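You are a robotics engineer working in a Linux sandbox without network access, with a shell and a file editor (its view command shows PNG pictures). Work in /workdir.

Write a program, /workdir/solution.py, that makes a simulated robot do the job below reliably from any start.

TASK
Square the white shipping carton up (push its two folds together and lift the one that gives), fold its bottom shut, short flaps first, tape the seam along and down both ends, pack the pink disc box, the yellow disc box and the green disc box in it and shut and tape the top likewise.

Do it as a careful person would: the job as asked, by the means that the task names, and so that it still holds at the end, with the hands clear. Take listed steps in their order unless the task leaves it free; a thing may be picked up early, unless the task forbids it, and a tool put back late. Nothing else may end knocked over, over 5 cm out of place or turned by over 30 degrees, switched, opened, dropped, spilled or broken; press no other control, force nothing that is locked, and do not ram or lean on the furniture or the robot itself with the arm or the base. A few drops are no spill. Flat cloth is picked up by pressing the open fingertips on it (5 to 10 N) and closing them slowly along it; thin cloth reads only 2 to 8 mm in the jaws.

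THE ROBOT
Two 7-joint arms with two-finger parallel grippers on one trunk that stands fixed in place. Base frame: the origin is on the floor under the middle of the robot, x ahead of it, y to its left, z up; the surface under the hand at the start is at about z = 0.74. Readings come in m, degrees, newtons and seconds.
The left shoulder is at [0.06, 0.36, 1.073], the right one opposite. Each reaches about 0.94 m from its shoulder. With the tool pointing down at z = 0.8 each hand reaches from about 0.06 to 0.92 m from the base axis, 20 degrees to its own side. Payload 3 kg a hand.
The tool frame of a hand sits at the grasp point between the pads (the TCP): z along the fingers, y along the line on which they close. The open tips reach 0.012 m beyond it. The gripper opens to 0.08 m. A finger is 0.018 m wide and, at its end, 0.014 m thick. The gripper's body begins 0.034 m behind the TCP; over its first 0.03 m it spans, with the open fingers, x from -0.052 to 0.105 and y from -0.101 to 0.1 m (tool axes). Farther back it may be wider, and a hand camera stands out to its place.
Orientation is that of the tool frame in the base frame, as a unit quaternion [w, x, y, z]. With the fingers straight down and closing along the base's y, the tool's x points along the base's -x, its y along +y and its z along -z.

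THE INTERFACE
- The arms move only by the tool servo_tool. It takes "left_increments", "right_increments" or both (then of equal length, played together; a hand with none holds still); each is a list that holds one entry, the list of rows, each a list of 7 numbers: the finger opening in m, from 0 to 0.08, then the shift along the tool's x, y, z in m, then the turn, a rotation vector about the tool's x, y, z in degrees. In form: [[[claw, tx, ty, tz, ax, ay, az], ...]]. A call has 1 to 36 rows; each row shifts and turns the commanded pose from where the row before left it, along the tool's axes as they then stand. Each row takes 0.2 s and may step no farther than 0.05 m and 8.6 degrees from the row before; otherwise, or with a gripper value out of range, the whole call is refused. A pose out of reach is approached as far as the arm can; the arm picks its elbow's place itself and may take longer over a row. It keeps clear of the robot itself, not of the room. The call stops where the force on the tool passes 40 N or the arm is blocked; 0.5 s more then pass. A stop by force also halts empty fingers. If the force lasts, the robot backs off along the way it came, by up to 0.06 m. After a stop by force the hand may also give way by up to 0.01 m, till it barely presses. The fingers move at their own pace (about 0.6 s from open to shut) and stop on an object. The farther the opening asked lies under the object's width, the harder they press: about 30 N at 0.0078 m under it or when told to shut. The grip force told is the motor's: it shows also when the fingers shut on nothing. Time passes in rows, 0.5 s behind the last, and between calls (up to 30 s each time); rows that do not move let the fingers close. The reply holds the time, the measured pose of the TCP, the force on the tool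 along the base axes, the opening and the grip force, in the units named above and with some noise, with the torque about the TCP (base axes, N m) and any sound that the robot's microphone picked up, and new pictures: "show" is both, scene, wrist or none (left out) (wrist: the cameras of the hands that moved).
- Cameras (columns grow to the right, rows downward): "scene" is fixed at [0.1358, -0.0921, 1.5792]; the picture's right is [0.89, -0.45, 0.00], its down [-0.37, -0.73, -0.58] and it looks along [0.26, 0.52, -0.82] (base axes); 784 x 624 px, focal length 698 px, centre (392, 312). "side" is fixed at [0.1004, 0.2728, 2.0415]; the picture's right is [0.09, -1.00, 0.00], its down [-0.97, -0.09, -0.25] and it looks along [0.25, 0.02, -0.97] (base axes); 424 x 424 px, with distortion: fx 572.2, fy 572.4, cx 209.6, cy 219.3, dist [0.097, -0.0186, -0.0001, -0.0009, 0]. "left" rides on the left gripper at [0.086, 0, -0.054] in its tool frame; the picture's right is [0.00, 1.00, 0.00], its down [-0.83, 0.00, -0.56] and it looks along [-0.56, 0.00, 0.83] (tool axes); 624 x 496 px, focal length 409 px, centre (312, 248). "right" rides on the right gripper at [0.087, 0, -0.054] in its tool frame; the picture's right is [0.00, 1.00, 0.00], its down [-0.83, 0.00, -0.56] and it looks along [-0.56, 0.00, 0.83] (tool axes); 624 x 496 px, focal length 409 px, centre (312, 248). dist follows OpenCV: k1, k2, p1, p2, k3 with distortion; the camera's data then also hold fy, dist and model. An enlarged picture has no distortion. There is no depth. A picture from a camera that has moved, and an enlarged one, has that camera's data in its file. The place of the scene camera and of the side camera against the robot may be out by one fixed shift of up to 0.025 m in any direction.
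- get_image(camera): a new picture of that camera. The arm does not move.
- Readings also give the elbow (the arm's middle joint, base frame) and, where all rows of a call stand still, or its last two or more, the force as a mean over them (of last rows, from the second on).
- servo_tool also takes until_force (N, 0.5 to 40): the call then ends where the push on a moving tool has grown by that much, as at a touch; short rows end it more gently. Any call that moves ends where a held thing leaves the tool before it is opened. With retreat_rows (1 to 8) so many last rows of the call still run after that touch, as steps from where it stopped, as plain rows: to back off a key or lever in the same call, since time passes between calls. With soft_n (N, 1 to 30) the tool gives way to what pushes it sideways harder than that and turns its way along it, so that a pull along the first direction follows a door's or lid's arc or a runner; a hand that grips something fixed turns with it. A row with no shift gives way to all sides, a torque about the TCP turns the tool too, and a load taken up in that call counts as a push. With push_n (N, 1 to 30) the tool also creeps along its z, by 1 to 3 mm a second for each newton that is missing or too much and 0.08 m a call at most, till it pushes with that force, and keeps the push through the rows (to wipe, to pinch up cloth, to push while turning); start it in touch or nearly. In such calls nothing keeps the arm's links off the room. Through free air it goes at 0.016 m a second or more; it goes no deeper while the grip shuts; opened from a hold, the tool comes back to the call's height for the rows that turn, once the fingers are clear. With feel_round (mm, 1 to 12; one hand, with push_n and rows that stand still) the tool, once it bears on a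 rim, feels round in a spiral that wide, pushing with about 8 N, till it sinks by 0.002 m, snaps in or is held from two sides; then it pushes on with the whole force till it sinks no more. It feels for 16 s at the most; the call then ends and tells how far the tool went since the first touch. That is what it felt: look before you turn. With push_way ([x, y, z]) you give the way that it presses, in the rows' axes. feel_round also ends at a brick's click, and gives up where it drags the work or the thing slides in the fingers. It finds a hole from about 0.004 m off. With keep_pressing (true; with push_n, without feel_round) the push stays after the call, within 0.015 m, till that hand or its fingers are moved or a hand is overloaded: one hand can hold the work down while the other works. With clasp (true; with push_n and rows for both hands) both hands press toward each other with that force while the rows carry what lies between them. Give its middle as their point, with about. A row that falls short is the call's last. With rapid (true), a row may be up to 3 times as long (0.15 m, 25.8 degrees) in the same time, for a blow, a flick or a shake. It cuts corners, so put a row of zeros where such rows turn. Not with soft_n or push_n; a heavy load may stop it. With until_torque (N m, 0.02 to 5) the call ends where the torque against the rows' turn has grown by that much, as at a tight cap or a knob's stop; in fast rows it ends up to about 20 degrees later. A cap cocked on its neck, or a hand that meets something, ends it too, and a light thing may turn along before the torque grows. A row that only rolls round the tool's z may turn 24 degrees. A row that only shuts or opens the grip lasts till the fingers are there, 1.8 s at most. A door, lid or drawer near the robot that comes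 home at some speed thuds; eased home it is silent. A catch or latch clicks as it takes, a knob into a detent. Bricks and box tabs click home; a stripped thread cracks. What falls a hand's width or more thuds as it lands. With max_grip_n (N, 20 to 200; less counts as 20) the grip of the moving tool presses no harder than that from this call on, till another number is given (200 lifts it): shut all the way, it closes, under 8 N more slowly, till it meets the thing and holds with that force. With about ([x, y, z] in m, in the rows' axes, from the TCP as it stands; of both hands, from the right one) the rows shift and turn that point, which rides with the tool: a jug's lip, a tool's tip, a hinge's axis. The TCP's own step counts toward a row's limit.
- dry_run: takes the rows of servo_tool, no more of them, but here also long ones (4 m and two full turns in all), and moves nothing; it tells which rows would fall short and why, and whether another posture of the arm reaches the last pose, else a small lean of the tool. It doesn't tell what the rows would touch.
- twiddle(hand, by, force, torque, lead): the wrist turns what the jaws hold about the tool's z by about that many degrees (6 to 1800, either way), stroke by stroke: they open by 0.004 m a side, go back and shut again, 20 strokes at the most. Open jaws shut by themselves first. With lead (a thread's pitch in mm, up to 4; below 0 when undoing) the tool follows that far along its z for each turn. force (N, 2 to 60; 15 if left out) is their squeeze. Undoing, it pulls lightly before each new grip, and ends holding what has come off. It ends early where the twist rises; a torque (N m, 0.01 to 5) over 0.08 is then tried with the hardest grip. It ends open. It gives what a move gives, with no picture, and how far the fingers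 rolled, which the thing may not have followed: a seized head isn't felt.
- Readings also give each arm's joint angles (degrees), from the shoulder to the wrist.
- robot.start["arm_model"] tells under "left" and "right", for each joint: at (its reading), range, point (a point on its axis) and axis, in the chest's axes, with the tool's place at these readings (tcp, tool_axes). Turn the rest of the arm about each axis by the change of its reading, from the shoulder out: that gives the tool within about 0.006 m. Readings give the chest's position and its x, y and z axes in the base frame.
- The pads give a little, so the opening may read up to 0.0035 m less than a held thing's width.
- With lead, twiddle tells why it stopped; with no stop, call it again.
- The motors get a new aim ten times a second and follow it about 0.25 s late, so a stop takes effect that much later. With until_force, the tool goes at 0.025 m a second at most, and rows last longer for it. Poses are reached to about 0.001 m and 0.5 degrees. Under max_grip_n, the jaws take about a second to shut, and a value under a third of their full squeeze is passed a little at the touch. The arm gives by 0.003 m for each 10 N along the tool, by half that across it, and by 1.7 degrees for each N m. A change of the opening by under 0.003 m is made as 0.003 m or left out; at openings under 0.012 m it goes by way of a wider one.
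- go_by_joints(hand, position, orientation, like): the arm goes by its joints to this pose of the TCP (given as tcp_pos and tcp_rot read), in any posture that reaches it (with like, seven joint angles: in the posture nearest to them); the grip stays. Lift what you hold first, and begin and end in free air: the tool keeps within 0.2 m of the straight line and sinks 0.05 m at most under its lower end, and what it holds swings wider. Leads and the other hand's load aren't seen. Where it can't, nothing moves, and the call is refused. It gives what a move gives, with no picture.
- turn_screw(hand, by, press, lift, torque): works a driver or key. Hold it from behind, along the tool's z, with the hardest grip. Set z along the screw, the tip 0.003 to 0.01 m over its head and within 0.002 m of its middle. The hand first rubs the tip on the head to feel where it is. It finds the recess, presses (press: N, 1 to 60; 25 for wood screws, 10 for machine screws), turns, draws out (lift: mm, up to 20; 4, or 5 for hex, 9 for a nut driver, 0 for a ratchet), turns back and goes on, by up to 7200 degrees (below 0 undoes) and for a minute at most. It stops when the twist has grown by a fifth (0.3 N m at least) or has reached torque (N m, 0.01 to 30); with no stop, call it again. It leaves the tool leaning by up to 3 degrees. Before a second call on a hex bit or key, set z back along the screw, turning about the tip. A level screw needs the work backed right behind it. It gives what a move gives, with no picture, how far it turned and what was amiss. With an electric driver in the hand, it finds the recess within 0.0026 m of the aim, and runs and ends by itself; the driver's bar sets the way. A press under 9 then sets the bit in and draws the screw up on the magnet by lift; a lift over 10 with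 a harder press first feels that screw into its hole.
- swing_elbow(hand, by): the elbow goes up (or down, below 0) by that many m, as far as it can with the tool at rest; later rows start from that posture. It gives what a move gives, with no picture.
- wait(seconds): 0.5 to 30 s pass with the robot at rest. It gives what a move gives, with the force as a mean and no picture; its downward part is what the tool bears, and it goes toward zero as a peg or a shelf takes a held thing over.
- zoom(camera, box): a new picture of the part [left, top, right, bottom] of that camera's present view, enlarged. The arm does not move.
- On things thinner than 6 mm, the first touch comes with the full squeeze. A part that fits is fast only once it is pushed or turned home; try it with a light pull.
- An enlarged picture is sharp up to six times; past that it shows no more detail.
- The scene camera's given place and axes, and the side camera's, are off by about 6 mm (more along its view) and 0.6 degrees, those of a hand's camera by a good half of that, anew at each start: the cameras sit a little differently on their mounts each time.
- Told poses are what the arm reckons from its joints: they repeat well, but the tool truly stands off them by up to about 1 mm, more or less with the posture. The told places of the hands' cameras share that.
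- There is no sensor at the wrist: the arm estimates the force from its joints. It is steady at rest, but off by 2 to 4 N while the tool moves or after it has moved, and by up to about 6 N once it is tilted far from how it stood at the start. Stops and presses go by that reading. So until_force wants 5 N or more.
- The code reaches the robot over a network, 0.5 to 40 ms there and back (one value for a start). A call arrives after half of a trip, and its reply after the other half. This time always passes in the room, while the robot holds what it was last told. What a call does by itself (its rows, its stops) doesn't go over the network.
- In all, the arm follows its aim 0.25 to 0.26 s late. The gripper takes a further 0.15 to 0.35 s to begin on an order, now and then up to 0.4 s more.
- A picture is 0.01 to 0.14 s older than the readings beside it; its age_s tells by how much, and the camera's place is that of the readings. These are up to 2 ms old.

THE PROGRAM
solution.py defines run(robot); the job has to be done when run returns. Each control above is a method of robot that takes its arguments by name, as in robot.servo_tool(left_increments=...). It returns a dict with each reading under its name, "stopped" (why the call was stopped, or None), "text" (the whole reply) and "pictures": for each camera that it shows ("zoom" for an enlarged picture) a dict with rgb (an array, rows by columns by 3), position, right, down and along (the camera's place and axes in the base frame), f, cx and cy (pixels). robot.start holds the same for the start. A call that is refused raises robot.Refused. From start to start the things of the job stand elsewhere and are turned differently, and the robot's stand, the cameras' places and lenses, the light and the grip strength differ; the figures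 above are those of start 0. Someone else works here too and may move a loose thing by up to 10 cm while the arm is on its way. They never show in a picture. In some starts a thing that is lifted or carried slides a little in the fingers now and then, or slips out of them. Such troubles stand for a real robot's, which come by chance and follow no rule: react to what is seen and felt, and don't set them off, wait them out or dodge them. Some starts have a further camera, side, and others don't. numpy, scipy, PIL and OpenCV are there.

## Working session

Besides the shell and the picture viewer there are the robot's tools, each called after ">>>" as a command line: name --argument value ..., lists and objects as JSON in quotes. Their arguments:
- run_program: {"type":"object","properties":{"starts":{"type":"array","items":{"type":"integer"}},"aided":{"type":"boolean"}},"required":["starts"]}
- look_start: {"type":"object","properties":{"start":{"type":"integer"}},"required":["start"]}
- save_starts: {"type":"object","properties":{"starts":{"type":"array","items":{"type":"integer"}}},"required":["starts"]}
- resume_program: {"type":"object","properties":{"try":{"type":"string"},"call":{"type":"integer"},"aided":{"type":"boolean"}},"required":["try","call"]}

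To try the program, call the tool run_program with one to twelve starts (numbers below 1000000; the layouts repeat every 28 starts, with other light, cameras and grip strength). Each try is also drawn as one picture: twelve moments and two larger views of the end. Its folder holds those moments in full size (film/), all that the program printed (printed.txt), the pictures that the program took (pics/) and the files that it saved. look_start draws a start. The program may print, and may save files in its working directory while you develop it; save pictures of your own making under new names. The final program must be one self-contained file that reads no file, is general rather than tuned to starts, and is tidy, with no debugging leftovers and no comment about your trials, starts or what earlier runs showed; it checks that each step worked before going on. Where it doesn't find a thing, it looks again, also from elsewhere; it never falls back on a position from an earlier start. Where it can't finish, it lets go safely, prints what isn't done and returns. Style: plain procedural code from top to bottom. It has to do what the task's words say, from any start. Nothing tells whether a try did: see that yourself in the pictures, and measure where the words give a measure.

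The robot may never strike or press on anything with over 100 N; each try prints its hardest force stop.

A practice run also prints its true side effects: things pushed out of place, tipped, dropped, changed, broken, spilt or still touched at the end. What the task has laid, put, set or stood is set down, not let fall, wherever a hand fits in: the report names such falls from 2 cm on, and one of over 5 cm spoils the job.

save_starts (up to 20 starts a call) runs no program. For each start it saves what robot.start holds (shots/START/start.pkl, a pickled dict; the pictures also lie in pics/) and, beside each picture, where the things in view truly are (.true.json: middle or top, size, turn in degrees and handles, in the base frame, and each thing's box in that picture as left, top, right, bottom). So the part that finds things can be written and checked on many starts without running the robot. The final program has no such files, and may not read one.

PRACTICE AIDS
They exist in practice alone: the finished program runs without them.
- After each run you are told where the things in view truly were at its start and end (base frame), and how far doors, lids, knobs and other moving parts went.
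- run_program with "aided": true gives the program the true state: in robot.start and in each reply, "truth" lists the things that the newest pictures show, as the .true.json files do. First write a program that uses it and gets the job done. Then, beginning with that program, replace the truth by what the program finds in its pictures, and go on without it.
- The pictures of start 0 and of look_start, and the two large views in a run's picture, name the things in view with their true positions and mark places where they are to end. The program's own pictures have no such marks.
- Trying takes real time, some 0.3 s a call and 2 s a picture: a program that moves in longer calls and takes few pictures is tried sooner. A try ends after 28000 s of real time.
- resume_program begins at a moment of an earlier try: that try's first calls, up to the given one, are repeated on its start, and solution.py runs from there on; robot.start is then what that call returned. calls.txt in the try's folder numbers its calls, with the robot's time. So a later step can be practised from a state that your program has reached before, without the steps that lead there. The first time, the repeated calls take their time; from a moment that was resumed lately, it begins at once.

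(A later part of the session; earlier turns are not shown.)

>>> resume_program --try "083_start32" --call 265

```text
start 32: the program ran to its end; ended at 733 s after 38 calls; force stops 0; side effects: none; picture: runs/086_start32/film.png
truly, at the start (base frame, m): white shipping carton middle [0.632, 0.17, 0.741], turned -165.0 degrees; disc box middle [0.506, 0.516, 0.778], turned 111.0 degrees; white shipping carton inside top [0.62, 0.213, 0.813], turned -165.0 degrees; disc box middle [0.417, 0.399, 0.778], turned -114.0 degrees; disc box middle [0.689, 0.491, 0.778], turned 152.0 degrees; white shipping carton back top flap middle [0.519, 0.051, 0.75], turned to 0.0 degrees (shut 90.0, open 0.0); red tape gun middle [0.589, -0.136, 0.769], turned 10.0 degrees; white shipping carton front top flap middle [0.654, 0.087, 0.741], turned to 0.0 degrees (shut 90.0, open 0.0); white shipping carton left top flap middle [0.682, 0.098, 0.747], turned to 0.0 degrees (shut 90.0, open 0.0); white shipping carton back wall middle [0.497, 0.134, 0.75], turned to 178.0 degrees (shut 90.0, open 0.0); white shipping carton left wall middle [0.661, 0.178, 0.747], turned to 2.0 degrees (shut 90.0, open 0.0); white shipping carton back bottom flap middle [0.475, 0.216, 0.75], turned to 0.0 degrees (shut 90.0, open 0.0); white shipping carton right bottom flap middle [0.447, 0.205, 0.744], turned to -0.0 degrees (shut 90.0, open 0.0); white shipping carton front bottom flap middle [0.61, 0.252, 0.741], turned to 0.0 degrees (shut 90.0, open 0.0); white shipping carton left bottom flap middle [0.64, 0.257, 0.747], turned to 0.0 degrees (shut 90.0, open 0.0); leaflet middle [0.909, 0.17, 0.873], turned -90.0 degrees
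truly, at the end (base frame, m): white shipping carton middle [0.541, 0.182, 0.791], turned 0.0 degrees; disc box middle [0.59, 0.139, 0.784], turned 0.0 degrees; white shipping carton inside top [0.541, 0.111, 0.747], turned 0.0 degrees; disc box middle [0.587, 0.083, 0.784], turned -1.0 degrees; disc box middle [0.497, 0.137, 0.784], turned 0.0 degrees; white shipping carton back top flap middle [0.541, 0.009, 0.86], turned to -58.2 degrees (shut 90.0, open 0.0); white shipping carton left top flap middle [0.44, 0.111, 0.873], turned to 1.3 degrees (shut 90.0, open 0.0); white shipping carton front top flap middle [0.542, 0.212, 0.86], turned to -58.1 degrees (shut 90.0, open 0.0); white shipping carton right top flap middle [0.642, 0.11, 0.873], turned to 0.9 degrees (shut 90.0, open 0.0); white shipping carton back wall middle [0.541, 0.039, 0.791], turned to 90.2 degrees (shut 90.0, open 0.0)
truly, parts that move: white shipping carton back top flap turns from 90 (shut) to 0 (open) degrees: 0 at the start, -106.8 to 2.7 on the way, -58.2 at the end; white shipping carton front top flap turns from 90 (shut) to 0 (open) degrees: 0 at the start, -106.2 to 2.2 on the way, -58.1 at the end; white shipping carton left top flap turns from 90 (shut) to 0 (open) degrees: 0 at the start, 0 to 1.4 on the way, 1.3 at the end; white shipping carton back wall turns from 90 (shut) to 0 (open) degrees: 178 at the start, 48.9 to 178 on the way, 90.2 at the end; white shipping carton left wall turns from 90 (shut) to 0 (open) degrees: 2 at the start, 2 to 131.1 on the way, 89.8 at the end; white shipping carton back bottom flap turns from 90 (shut) to 0 (open) degrees: 0 at the start, -1.7 to 90.4 on the way, 89.9 at the end; white shipping carton right bottom flap turns from 90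 (shut) to 0 (open) degrees: -0 at the start, -0 to 110.1 on the way, 89.8 at the end; white shipping carton front bottom flap turns from 90 (shut) to 0 (open) degrees: 0 at the start, -1.5 to 90.3 on the way, 90.1 at the end
```

```bash
cd /workdir && cat runs/086_start32/log.txt | grep -v "truth\|<snag" | cut -c1-200; cat runs/086_start32/printed.txt | tail
```

```text
== 13 pack the green box t=664 call=265 g=31 cpu=0
  see gree 690,488,151 q0.73 
  again gree 690,488,151 q0.89 
   shift green 690,488,151 690,468,151 askew 0
  again gree 690,488,152 q0.85 
  see gree 688,469,151 q0.72 
  again gree 689,468,151 q0.90 
  again gree 689,467,151 q0.79 
  again stancart 544,110,0,0,2,0,-56,-58 q0.64 
[in] t=722.1 | L p=507,136,817 e=0,0,0 F=0,2,2 g=30.9
  see stancart 542,110,0,0,2,0,-57,-57 q0.68 
     inside [0.17, 0.12]
```

```bash
cd /workdir && ls && wc -l src/*.py && cat b.sh && cat rep.sh
```

```text
__pycache__
b.sh
ed.py
geo.py
gv.py
kin.py
lay.py
mk.sh
mkcache.py
mont.py
off.py
old
ortho.py
pics
rep.sh
runs
shots
show.sh
sim.py
solution.py
src
start0
t1.py
t10.py
t11.py
t12.py
t13.py
t14.py
t15.py
t16.py
t17.py
t18.py
t19.py
t2.py
t20.py
t3.py
t4.py
t5.py
t6.py
t7.py
t8.py
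t9.py
v
vis.py
    1 src/_r.py
  473 src/core.py
  103 src/dev.py
  125 src/find.py
  508 src/job.py
  184 src/paths.py
  253 src/room.py
  329 src/see.py
   31 src/truth.py
   18 src/x1.py
   19 src/x2.py
 2044 total
#!/bin/bash
# b.sh [folder step] [last]: builds solution.py, for a fresh or a resumed run
if [ -n "$2" ]; then echo "RESUME=('$1',$2); LAST=${3:-99}" > src/_r.py; grep "^== $2 " runs/$1/log.txt; else echo "RESUME=None; LAST=${1:-99}" > src/_r.py; fi
./mk.sh src/see.py src/paths.py src/room.py src/find.py src/job.py src/_r.py src/x1.py
#!/bin/bash
# rep.sh [run number]: the troubles in each try of the newest (or that) run
N=${1:-$(ls runs | tail -1 | cut -c1-3)}
for d in $(ls -dv runs/${N}_*); do echo "## $d: $(grep -E '^(DONE|FAILED)' $d/log.txt) $(grep '^==' $d/log.txt | tail -1 | cut -d' ' -f2) $(grep -E '^   (work|flat) ' $d/log.txt | awk '{printf "%s %s %s ", $1,$2,$3}')"; grep -E "SNAG|!!|\?\?|shift|snag\]" $d/log.txt | grep -v "heard: snap" | sed -e 's/Trouble while trying to //; s/(the readings are from after the stop)//; s/the force on the tool passed its limit at//; s/out of reach, approached as far as the arm can//; s/; the command.*//' | awk '!s[$0]++' | cut -c1-${2:-190} | head -${3:-6}; done; date
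```

```bash
cd /workdir && cat src/core.py
```

```text
import itertools
import re

import cv2
import numpy as np
from scipy.spatial import cKDTree
from scipy.spatial.transform import Rotation

X, Y, Z = np.eye(3)
HANDS = ('left', 'right')
SIDE = {'left': 1, 'right': -1}
TABLE, TALLEST = 0.74, 1.01
TIP = np.array([0, 0, 0.012])
EYE = np.array([0.0865, 0, -0.054])
S = {}


class Snag(Exception):
    """A step did not work out."""


# ---------------------------------------------------------------- geometry

def sin(degrees):
    return np.sin(np.radians(degrees))


def cos(degrees):
    return np.cos(np.radians(degrees))


def unit(v):
    return np.array(v, float) / np.linalg.norm(v)


def rot(axis, degrees):
    return Rotation.from_rotvec(unit(axis) * np.radians(degrees)).as_matrix()


def heading(degrees):
    return np.array([cos(degrees), sin(degrees), 0])


def azimuth(v):
    return np.degrees(np.arctan2(v[1], v[0]))


def wrap(degrees, period=360):
    return (degrees + period / 2) % period - period / 2


def turn_between(R0, R1):
    return Rotation.from_matrix(R0.T @ R1).as_rotvec(degrees=True)


def frame(z, x):
    """Axes with this z, and x as near to the given one as can be."""
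    z = unit(z)
    x = unit(x - z * (x @ z))
    return np.column_stack([x, np.cross(z, x), z])


def leaning(way, degrees):
    """The direction that leans from straight down toward a level way."""
    return way * sin(degrees) - Z * cos(degrees)


def tip_at(point, R, opening, tip=TIP):
    """The hand pose that puts a point of the fingers (tool axes) at a place."""
    return point - R @ np.array(tip), R, opening


def moved(pose, by):
    return (pose[0] + by,) + tuple(pose[1:])


def raised(pose, by):
    return moved(pose, by * Z)


def between(start, path, step, turn):
    """The poses at even steps from start through each pose of the path, as a list per leg."""
    legs = []
    for end in path:
        by = turn_between(start[1], end[1])
        count = int(np.ceil(max(np.linalg.norm(end[0] - start[0]) / step, np.linalg.norm(by) / turn, 1e-6) - 1e-9))
        legs.append((start, end, by, max(count, 1)))
        start = end
    return legs


def along(leg, share):
    start, end, by, _ = leg
    return start[0] + (end[0] - start[0]) * share, start[1] @ Rotation.from_rotvec(by * share, degrees=True).as_matrix()


# ---------------------------------------------------------------- moving the hands

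def measured(hand):
    w, x, y, z = S['reply'][hand + '_tcp_rot']
    return np.array(S['reply'][hand + '_tcp_pos']), Rotation.from_quat([x, y, z, w]).as_matrix()


def force(hand):
    return np.array(S['reply'][hand + '_ft_force'])


def jaws(hand):
    return S['reply'][hand + '_gripper_width']


def joints(hand):
    return np.array(S['reply'][hand + '_joint angles'], float)


def take_reply(reply):
    S['reply'] = reply
    for line in re.findall(r'heard: (.*)', reply['text']):
        S['heard'] += re.findall(r'[a-z]+', line)
    return reply


def sync(hand):
    S[hand] = measured(hand) + (S[hand][2],)


def keep_off_wall():
    """Raises the left elbow if the servo has let it swing out toward the room's wall."""
    for _ in range(3):
        balls = arm_balls('left', joints('left')[None])[0]
        shoulder, elbow, wrist = balls[1:3].mean(0), balls[5:7].mean(0), balls[WRIST - 1]
        outward = unit(np.cross(Z, wrist - shoulder))
        if wall_gaps(balls)[LINKS:WRIST].min() > 0.022 or (elbow - shoulder) @ outward < 0.02:
            return
        print('SNAG elbow', I(joints('left')))
        take_reply(S['robot'].swing_elbow(hand='left', by=0.012))


def servo(left=None, right=None, step=0.04, turn=8, hold=0, **options):
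    """Leads the hands through their poses (place, axes, opening), leg by leg together. Tells why it stopped."""
    paths = {h: p if isinstance(p, list) else [p] for h, p in zip(HANDS, (left, right)) if p is not None}
    count = max(len(p) for p in paths.values())
    legs = {h: between(S[h], p + p[-1:] * (count - len(p)), step, turn) for h, p in paths.items()}
    poses = {h: [S[h]] for h in paths}
    for k in range(count):
        rows = max(legs[h][k][3] for h in paths)
        for h in paths:
            poses[h] += [along(legs[h][k], (i + 1) / rows) + (legs[h][k][1][2],) for i in range(rows)]
    for h in paths:
        poses[h] += poses[h][-1:] * hold
    for first in range(0, len(poses[h]) - 1, 36):
        rows = {}
        for h in paths:
            part = poses[h][first:first + 37]
            rows[h + '_increments'] = [[[float(v) for v in (b[2], *(a[1].T @ (b[0] - a[0])), *turn_between(a[1], b[1]))]
                                        for a, b in zip(part, part[1:])]]
            S[h] = part[-1]
        reply = take_reply(S['robot'].servo_tool(**rows, **options))
        trace(paths, rows)
        if reply['stopped'] or 'commanded pose' in reply['text']:
            for h in paths:
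                sync(h)
        if 'left' in paths:
            keep_off_wall()
        if reply['stopped']:
            return reply['stopped']
    return None


def work(left=None, right=None, **options):
    """A move that may touch things, and must get to its end."""
    stopped = servo(left, right, **options)
    if stopped:
        raise Snag('a move was stopped: ' + stopped)


def move(left=None, right=None, **options):
    """A move through free air; what it misses its end by is made good."""
    work(left, right, **options)
    for hand, path in zip(HANDS, (left, right)):
        for attempt in range(3):
            aim, (place, axes) = S[hand], measured(hand)
            if path is None or np.linalg.norm(aim[0] - place) < 0.002 and np.linalg.norm(turn_between(aim[1], axes)) < 0.8:
                break
            if attempt == 2:
                if np.linalg.norm(aim[0] - place) > 0.01:
                    sync(hand)
                    raise Snag('the %s hand does not reach its place' % hand)
            else:
                sync(hand)
                work(**{hand: aim}, step=0.02, turn=4, hold=1)


def shifted(hand, by):
    return moved(S[hand], by)


def set_jaws(hand, opening):
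    work(**{hand: S[hand][:2] + (opening,)}, hold=3)
    return jaws(hand)


def pause(seconds):
    take_reply(S['robot'].wait(seconds=seconds))


# ---------------------------------------------------------------- choosing the arms' postures

# Balls that cover an arm: its shoulder, then its links, its wrist and its hand from these numbers on.
BALL_RADII = np.array([75, 75, 75, 75, 75, 65, 65, 65, 65, 50, 50, 50, 60, 55, 55, 55, 38, 38, 38, 28, 20]) / 1000
LINKS, WRIST, HAND = 3, 13, 16
TOOL_BALLS = np.array([[0, 0, -.245], [0, 0, -.2], [0, 0, -.15], [0, -.068, -.07], [0, 0, -.07], [0, .068, -.07],
                       [.093, 0, -.068], [0, 0, -.005]])


def arm_chain(hand, Q):
    """Tool places, tool axes, joint points and joint axes for a batch of joint readings."""
    model = S['arms'][hand]
    R, t, points, axes = np.tile(np.eye(3), (len(Q), 1, 1)), np.tile(S['chest'], (len(Q), 1)), [], []
    for i in range(7):
        axis, point = unit(model['axis'][i]), np.array(model['point'][i])
        points.append(R @ point + t)
        axes.append(R @ axis)
        Ri = Rotation.from_rotvec((Q[:, i:i + 1] - model['at'][i]) * axis, degrees=True).as_matrix()
        t, R = t + np.einsum('nij,nj->ni', R, point - Ri @ point), R @ Ri
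    return R @ np.array(model['tcp']) + t, R @ np.array(model['tool_axes']).T, np.stack(points, 1), np.stack(axes, 1)


def arm_balls(hand, Q):
    p, R, points, axes = arm_chain(hand, Q)
    shoulder, upper, elbow, wrist = (points[:, i] for i in (1, 2, 3, 4))
    balls = [shoulder - 0.12 * Z, shoulder + 0.06 * axes[:, 1], shoulder - 0.06 * axes[:, 1]]
    balls += [(shoulder + upper) / 2, upper, elbow + 0.05 * axes[:, 3], elbow - 0.05 * axes[:, 3]]
    forearm = SIDE[hand] * axes[:, 4]
    balls += [wrist + back * forearm for back in (0.3, 0.2)]
    balls += [wrist + back * forearm - 0.085 * axes[:, 5] for back in (0.13, 0.06, 0)] + [wrist]
    return np.concatenate([np.stack(balls, 1), p[:, None] + TOOL_BALLS @ R.transpose(0, 2, 1)], 1)


def arm_solve(hand, Q, place, axes, rounds):
    """Moves each posture to the pose by the least joint motion, as the servo does."""
    for left in range(rounds, -1, -1):
        p, R, points, joint_axes = arm_chain(hand, Q)
        miss = np.hstack([place - p, 0.3 * Rotation.from_matrix(axes @ R.transpose(0, 2, 1)).as_rotvec()])
        if not left:
            return Q, np.linalg.norm(miss, axis=1)
        J = np.concatenate([np.cross(joint_axes, p[:, None] - points), 0.3 * joint_axes], 2)
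        dq = (J @ np.linalg.solve(J.transpose(0, 2, 1) @ J + 1e-4 * np.eye(6), miss[..., None]))[..., 0]
        Q = Q + np.degrees(dq / np.maximum(1, np.abs(dq).max(1, keepdims=True) / 0.4))


def shortfall(room, wanted):
    return np.clip(1 - room / wanted, 0, None) ** 2


def wall_gaps(balls):
    normal, distance = S['wall']
    return distance - balls @ normal - BALL_RADII


def posture_cost(hand, Q, other, paired=False):
    """Grows near the joints' ends, the room's wall, the things on the table and the other arm's balls.
    Hands that work as a pair may come near each other."""
    low, high = np.array(S['arms'][hand]['range']).T
    low[3] = 30
    margin = np.minimum(Q - low, high - Q)
    cost = shortfall(margin, 25).sum(1) + 20 * (margin.min(1) < 2) + 0.5 * (Q[:, 2] / 90) ** 2
    balls = arm_balls(hand, Q)
    to_wall = wall_gaps(balls)
    cost += 6 * shortfall(to_wall[:, LINKS:WRIST].min(1) - 0.004, 0.046) + shortfall(to_wall[:, WRIST:].min(1), 0.03)
    cluttered = (hand == 'left') | (to_wall > S['lane']) & ((balls - S['corner']) @ S['inward'] > -BALL_RADII)
    cost += 3 * shortfall((balls[..., 2] - BALL_RADII - TABLE - 0.09 * cluttered)[:, LINKS:HAND].min(1), 0.04)
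    cost += 0.3 * shortfall(balls[:, 5:7, 2].mean(1) - 1.0, 0.3)
    gaps = np.linalg.norm(balls[:, :, None] - other, axis=3) - BALL_RADII[:, None] - BALL_RADII
    gaps[..., HAND:, HAND:] += 1 if paired else -0.015
    gap = gaps.min((1, 2))
    return cost + 4 * shortfall(gap, 0.06) + 20 * (gap < 0.004) + 20 * (to_wall[:, LINKS:WRIST].min(1) < 0.01) + 20 * (to_wall[:, WRIST:].min(1) < 0.002)


def follow(hand, Q, path, other):
    """The worst cost of each posture as the servo leads it along the path, and the postures at the path's poses.
    The other arm's balls are given for each pose if the hands work as a pair, or once if it stands still."""
    paired, other = len(other) > 1, np.broadcast_to(other, (len(path),) + other.shape[1:])
    worst, track = posture_cost(hand, Q, other[0], paired), [Q]
    for k, leg in enumerate(between(path[0], path[1:], 0.04, 10)):
        for i in range(leg[3]):
            share, before = (i + 1) / leg[3], Q
            Q, miss = arm_solve(hand, Q, *along(leg, share), 3)
            jump = np.clip(np.abs(Q - before).max(1) / 22 - 1, 0, None)
            cost = posture_cost(hand, Q, other[k] * (1 - share) + other[k + 1] * share, paired)
            worst = np.maximum(worst, cost + 1000 * miss * (miss > 0.001) + 3 * jump)
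        track.append(Q)
    return worst, np.stack(track, 1)


def postures(hand, pose):
    """A spread of the postures that reach a pose."""
    low, high = np.array(S['arms'][hand]['range']).T
    spread = (-60, -30, 0, 30, 60)
    Q = np.array([joints(hand)] + [[a, 25, b, 120, c, 55, 0] for a in spread for b in spread for c in (-110, -40, 40, 110)])
    twist = Rotation.from_matrix(arm_chain(hand, Q)[1].transpose(0, 2, 1) @ pose[1]).as_quat()
    Q[:, 6] -= SIDE[hand] * np.degrees(2 * np.arctan2(twist[:, 2], twist[:, 3]))
    Q, miss = arm_solve(hand, Q, pose[0], pose[1], 20)
    Q = wrap(Q - (low + high) / 2) + (low + high) / 2
    Q = Q[(miss < 0.001) & (Q > low).all(1) & (Q < high).all(1)]
    return Q[np.unique(np.round(Q / 8), axis=0, return_index=True)[1]]


def other_arm(hand):
    other = HANDS[hand == 'left']
    return arm_balls(other, joints(other)[None])


def other_shoulder(hand):
    return other_arm(hand) + 9 * (np.arange(len(BALL_RADII)) >= LINKS)[:, None]


def plan(hand, path, standing, working=None):
    """The ways to get to the path's first pose, the best first: (rank, postures along the path, whether by the joints).
    The other arm's balls are given as it stands meanwhile, and as it then works along the path, if it does."""
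    now, Q = joints(hand)[None], postures(hand, path[0])
    at_rest = posture_cost(hand, now, standing[0])[0]
    way, track = follow(hand, now, [S[hand], path[0]], standing)
    start, ways = measured(hand)[0], np.zeros(len(Q))
    for share in np.linspace(0.1, 0.9, 7) if len(Q) else ():
        midway = now + (Q - now) * share
        place = arm_chain(hand, midway)[0]
        stray = np.linalg.norm(place - start - (path[0][0] - start) * share, axis=1)
        sunk = min(start[2], path[0][0][2]) - place[:, 2]
        ways = np.maximum(ways, posture_cost(hand, midway, standing[0]) + 2 * (stray > 0.18) + 2 * (sunk > 0.045))
    effort = np.append(0.25 + 0.07 * (np.abs(Q - now)[:, :6].sum(1) / 90) ** 2, 0)
    cost, tracks = follow(hand, np.vstack([Q, track[:, -1]]), path, standing if working is None else working)
    rank = cost + effort + 0.7 * np.clip(np.append(ways, way) - np.maximum(cost, at_rest), 0, None)
    return [(rank[k], tracks[k], k < len(Q)) for k in np.argsort(rank) if rank[k] < 15]


def clear_height(axes):
    """How high the tool must be, turned this way, for the whole hand to pass over all that stands on the table."""
    return TALLEST + 0.07 - ((TOOL_BALLS @ axes.T)[:, 2] - BALL_RADII[-len(TOOL_BALLS):]).min()


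def above(pose):
    return raised(pose, max(0, clear_height(pose[1]) - pose[0][2]))


def rise(*hands):
    low = {h: above(S[h]) for h in hands if above(S[h])[0][2] > S[h][0][2] + 0.005}
    if low:
        work(**low)


def travel(hand, pose, ways):
    """Takes the first of these ways that the robot will go. Gives the postures planned from there on."""
    x, y, z, w = Rotation.from_matrix(pose[1]).as_quat()
    for rank, track, by_joints in ways[:6]:
        if by_joints:
            try:
                reply = take_reply(S['robot'].go_by_joints(hand=hand, position=pose[0].tolist(), like=track[0].tolist(),
                                                           orientation=[float(v) for v in (w, x, y, z)]))
            except S['robot'].Refused:
                continue
            sync(hand)
            if reply['stopped']:
                raise Snag('a move was stopped: ' + reply['stopped'])
        move(**{hand: pose})
        trace_plan(hand, rank, by_joints, track)
        return track
    raise Snag('the %s arm has no posture for the next move' % hand)


def apart(right, left, distance=0.32):
    """The right hand's pose, taken so far to its side that both hands can turn freely."""
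    ahead, aside, _ = (left[0] - right[0]) @ rot(Z, S['work'][2])
    by = np.sqrt(distance ** 2 - ahead ** 2) - aside if abs(ahead) < distance else 0
    return moved(right, -max(by, 0) * heading(S['work'][2] + 90))


def reach_both(*choices):
    """Takes both hands over the first poses of two paths that are gone in step, in postures that suit the whole paths.
    Of several such pairs it takes the easiest, and tells which."""
    rise(*HANDS)
    found = []
    for ahead, distance in ((0, 0.32), (0.1, 0.32), (0, 0.22)):
        for k, (left, right) in enumerate(choices):
            waiting = apart(moved(above(right[0]), ahead * heading(S['work'][2])), left[0], distance)
            left, right = [above(left[0])] * 2 + left, [waiting, above(right[0])] + right
            for rank, track, _ in plan('left', left, other_shoulder('left'))[:4]:
                ways = plan('right', right, other_arm('right'), arm_balls('left', track))
                found += [(rank + ways[0][0] + (distance < 0.3), k, left, right, ways)] if ways else []
        if found and min(entry[0] for entry in found) < 4.5:
            break
    if not found:
        raise Snag('the arms have no postures for the next move')
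    _, best, left, right, ways = min(found, key=lambda entry: entry[0])
    track = travel('right', right[0], ways)
    travel('left', left[0], plan('left', left, other_arm('left'), arm_balls('right', track)))
    move(right=right[1])
    return best


def looking(target, way, slope, distance):
    """The hand pose whose camera sees the target along a level way, so many degrees downward."""
    axes = frame(leaning(way, 56 - slope), -way)
    return target - distance * leaning(way, 90 - slope) - axes @ EYE, axes, 0.08


def reach(hand, *paths):
    """Takes the hand over the first pose of a path, in a posture that suits the whole path; if need be by a detour.
    Of several paths it takes the first that is easy for the arm, or else the easiest, and tells which."""
    rise(hand)
    found = []
    for detour in (0 * Z, -0.12 * S['wall'][0], 0.1 * S['inward']):
        for k, path in enumerate(paths):
            over = [moved(above(path[0]), detour), above(path[0])]
            ways = plan(hand, over + path, other_arm(hand))
            found += [(ways[0][0] + 0.2 * k + 0.3 * detour.any(), k, over, ways)] if ways else []
            if ways and found[-1][0] < 1.5:
                break
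        if found and min(entry[0] - 0.2 * entry[1] for entry in found) < 2.5:
            break
    if not found:
        raise Snag('the %s arm has no posture for the next move' % hand)
    _, best, over, ways = min(found, key=lambda entry: entry[0])
    travel(hand, over[0], ways)
    if (over[0][0] != over[1][0]).any():
        move(**{hand: over[1]})
    return best


def hand_balls(poses):
    return np.vstack([place + TOOL_BALLS @ axes.T for place, axes, _ in poses])


def park(*hands, clear_of=()):
    """Each hand goes to its own side, from where it looks at the work; farther back if the other hand is to take some poses."""
    rise(*hands)
    if 'right' in hands and np.linalg.norm(apart(S['right'], S['left'])[0] - S['right'][0]) > 0:
        work(right=apart(S['right'], S['left']))
    x, y, yaw = S['work']
    for hand in sorted(hands, reverse=True):
        views = [looking(np.array([x, y, TABLE + 0.14]), heading(yaw - aside * SIDE[hand]), slope - 50 * more, distance + more)
                 for more in ((0.14, 0.07, 0) if clear_of else (0,))
                 for aside, slope, distance in ((55, 52, 0.48), (40, 49, 0.5), (70, 55, 0.48), (85, 62, 0.48), (25, 42, 0.52), (15, 35, 0.6))]
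        if clear_of:
            views.sort(key=lambda view: -min(cKDTree(hand_balls(clear_of)).query(hand_balls([view]))[0].min(), 0.19))
        reach(hand, *([view] for view in views))


def make_way(hand, path):
    park(HANDS[hand == 'left'], clear_of=[above(path[0])] + path)


def strain(hand, path):
    """The least that a path asks of an arm, if the other arm is out of the way."""
    Q = postures(hand, path[0])
    return follow(hand, Q, path, other_shoulder(hand))[0].min() if len(Q) else np.inf


def reach_either(options):
    """Of several (hand, path), takes a hand over the start of one that is easy for it. Gives that one."""
    loads = [strain(hand, [above(path[0])] + path) + 0.1 * k for k, (hand, path) in enumerate(options)]
    hand = options[np.argmin(loads)][0]
    paths = [options[k][1] for k in np.argsort(loads) if options[k][0] == hand]
    make_way(hand, paths[0])
    return hand, paths[reach(hand, *paths)]


def begin(robot):
    S.update(robot=robot, arms=robot.start['arm_model'], chest=np.array(robot.start['chest position']),
             heard=[], lane=0, casts={}, mounts=np.zeros((2, 6)), at={}, held={})
    take_reply(robot.start)
    for hand in HANDS:
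        S[hand] = measured(hand) + (min(jaws(hand), 0.08),)
```

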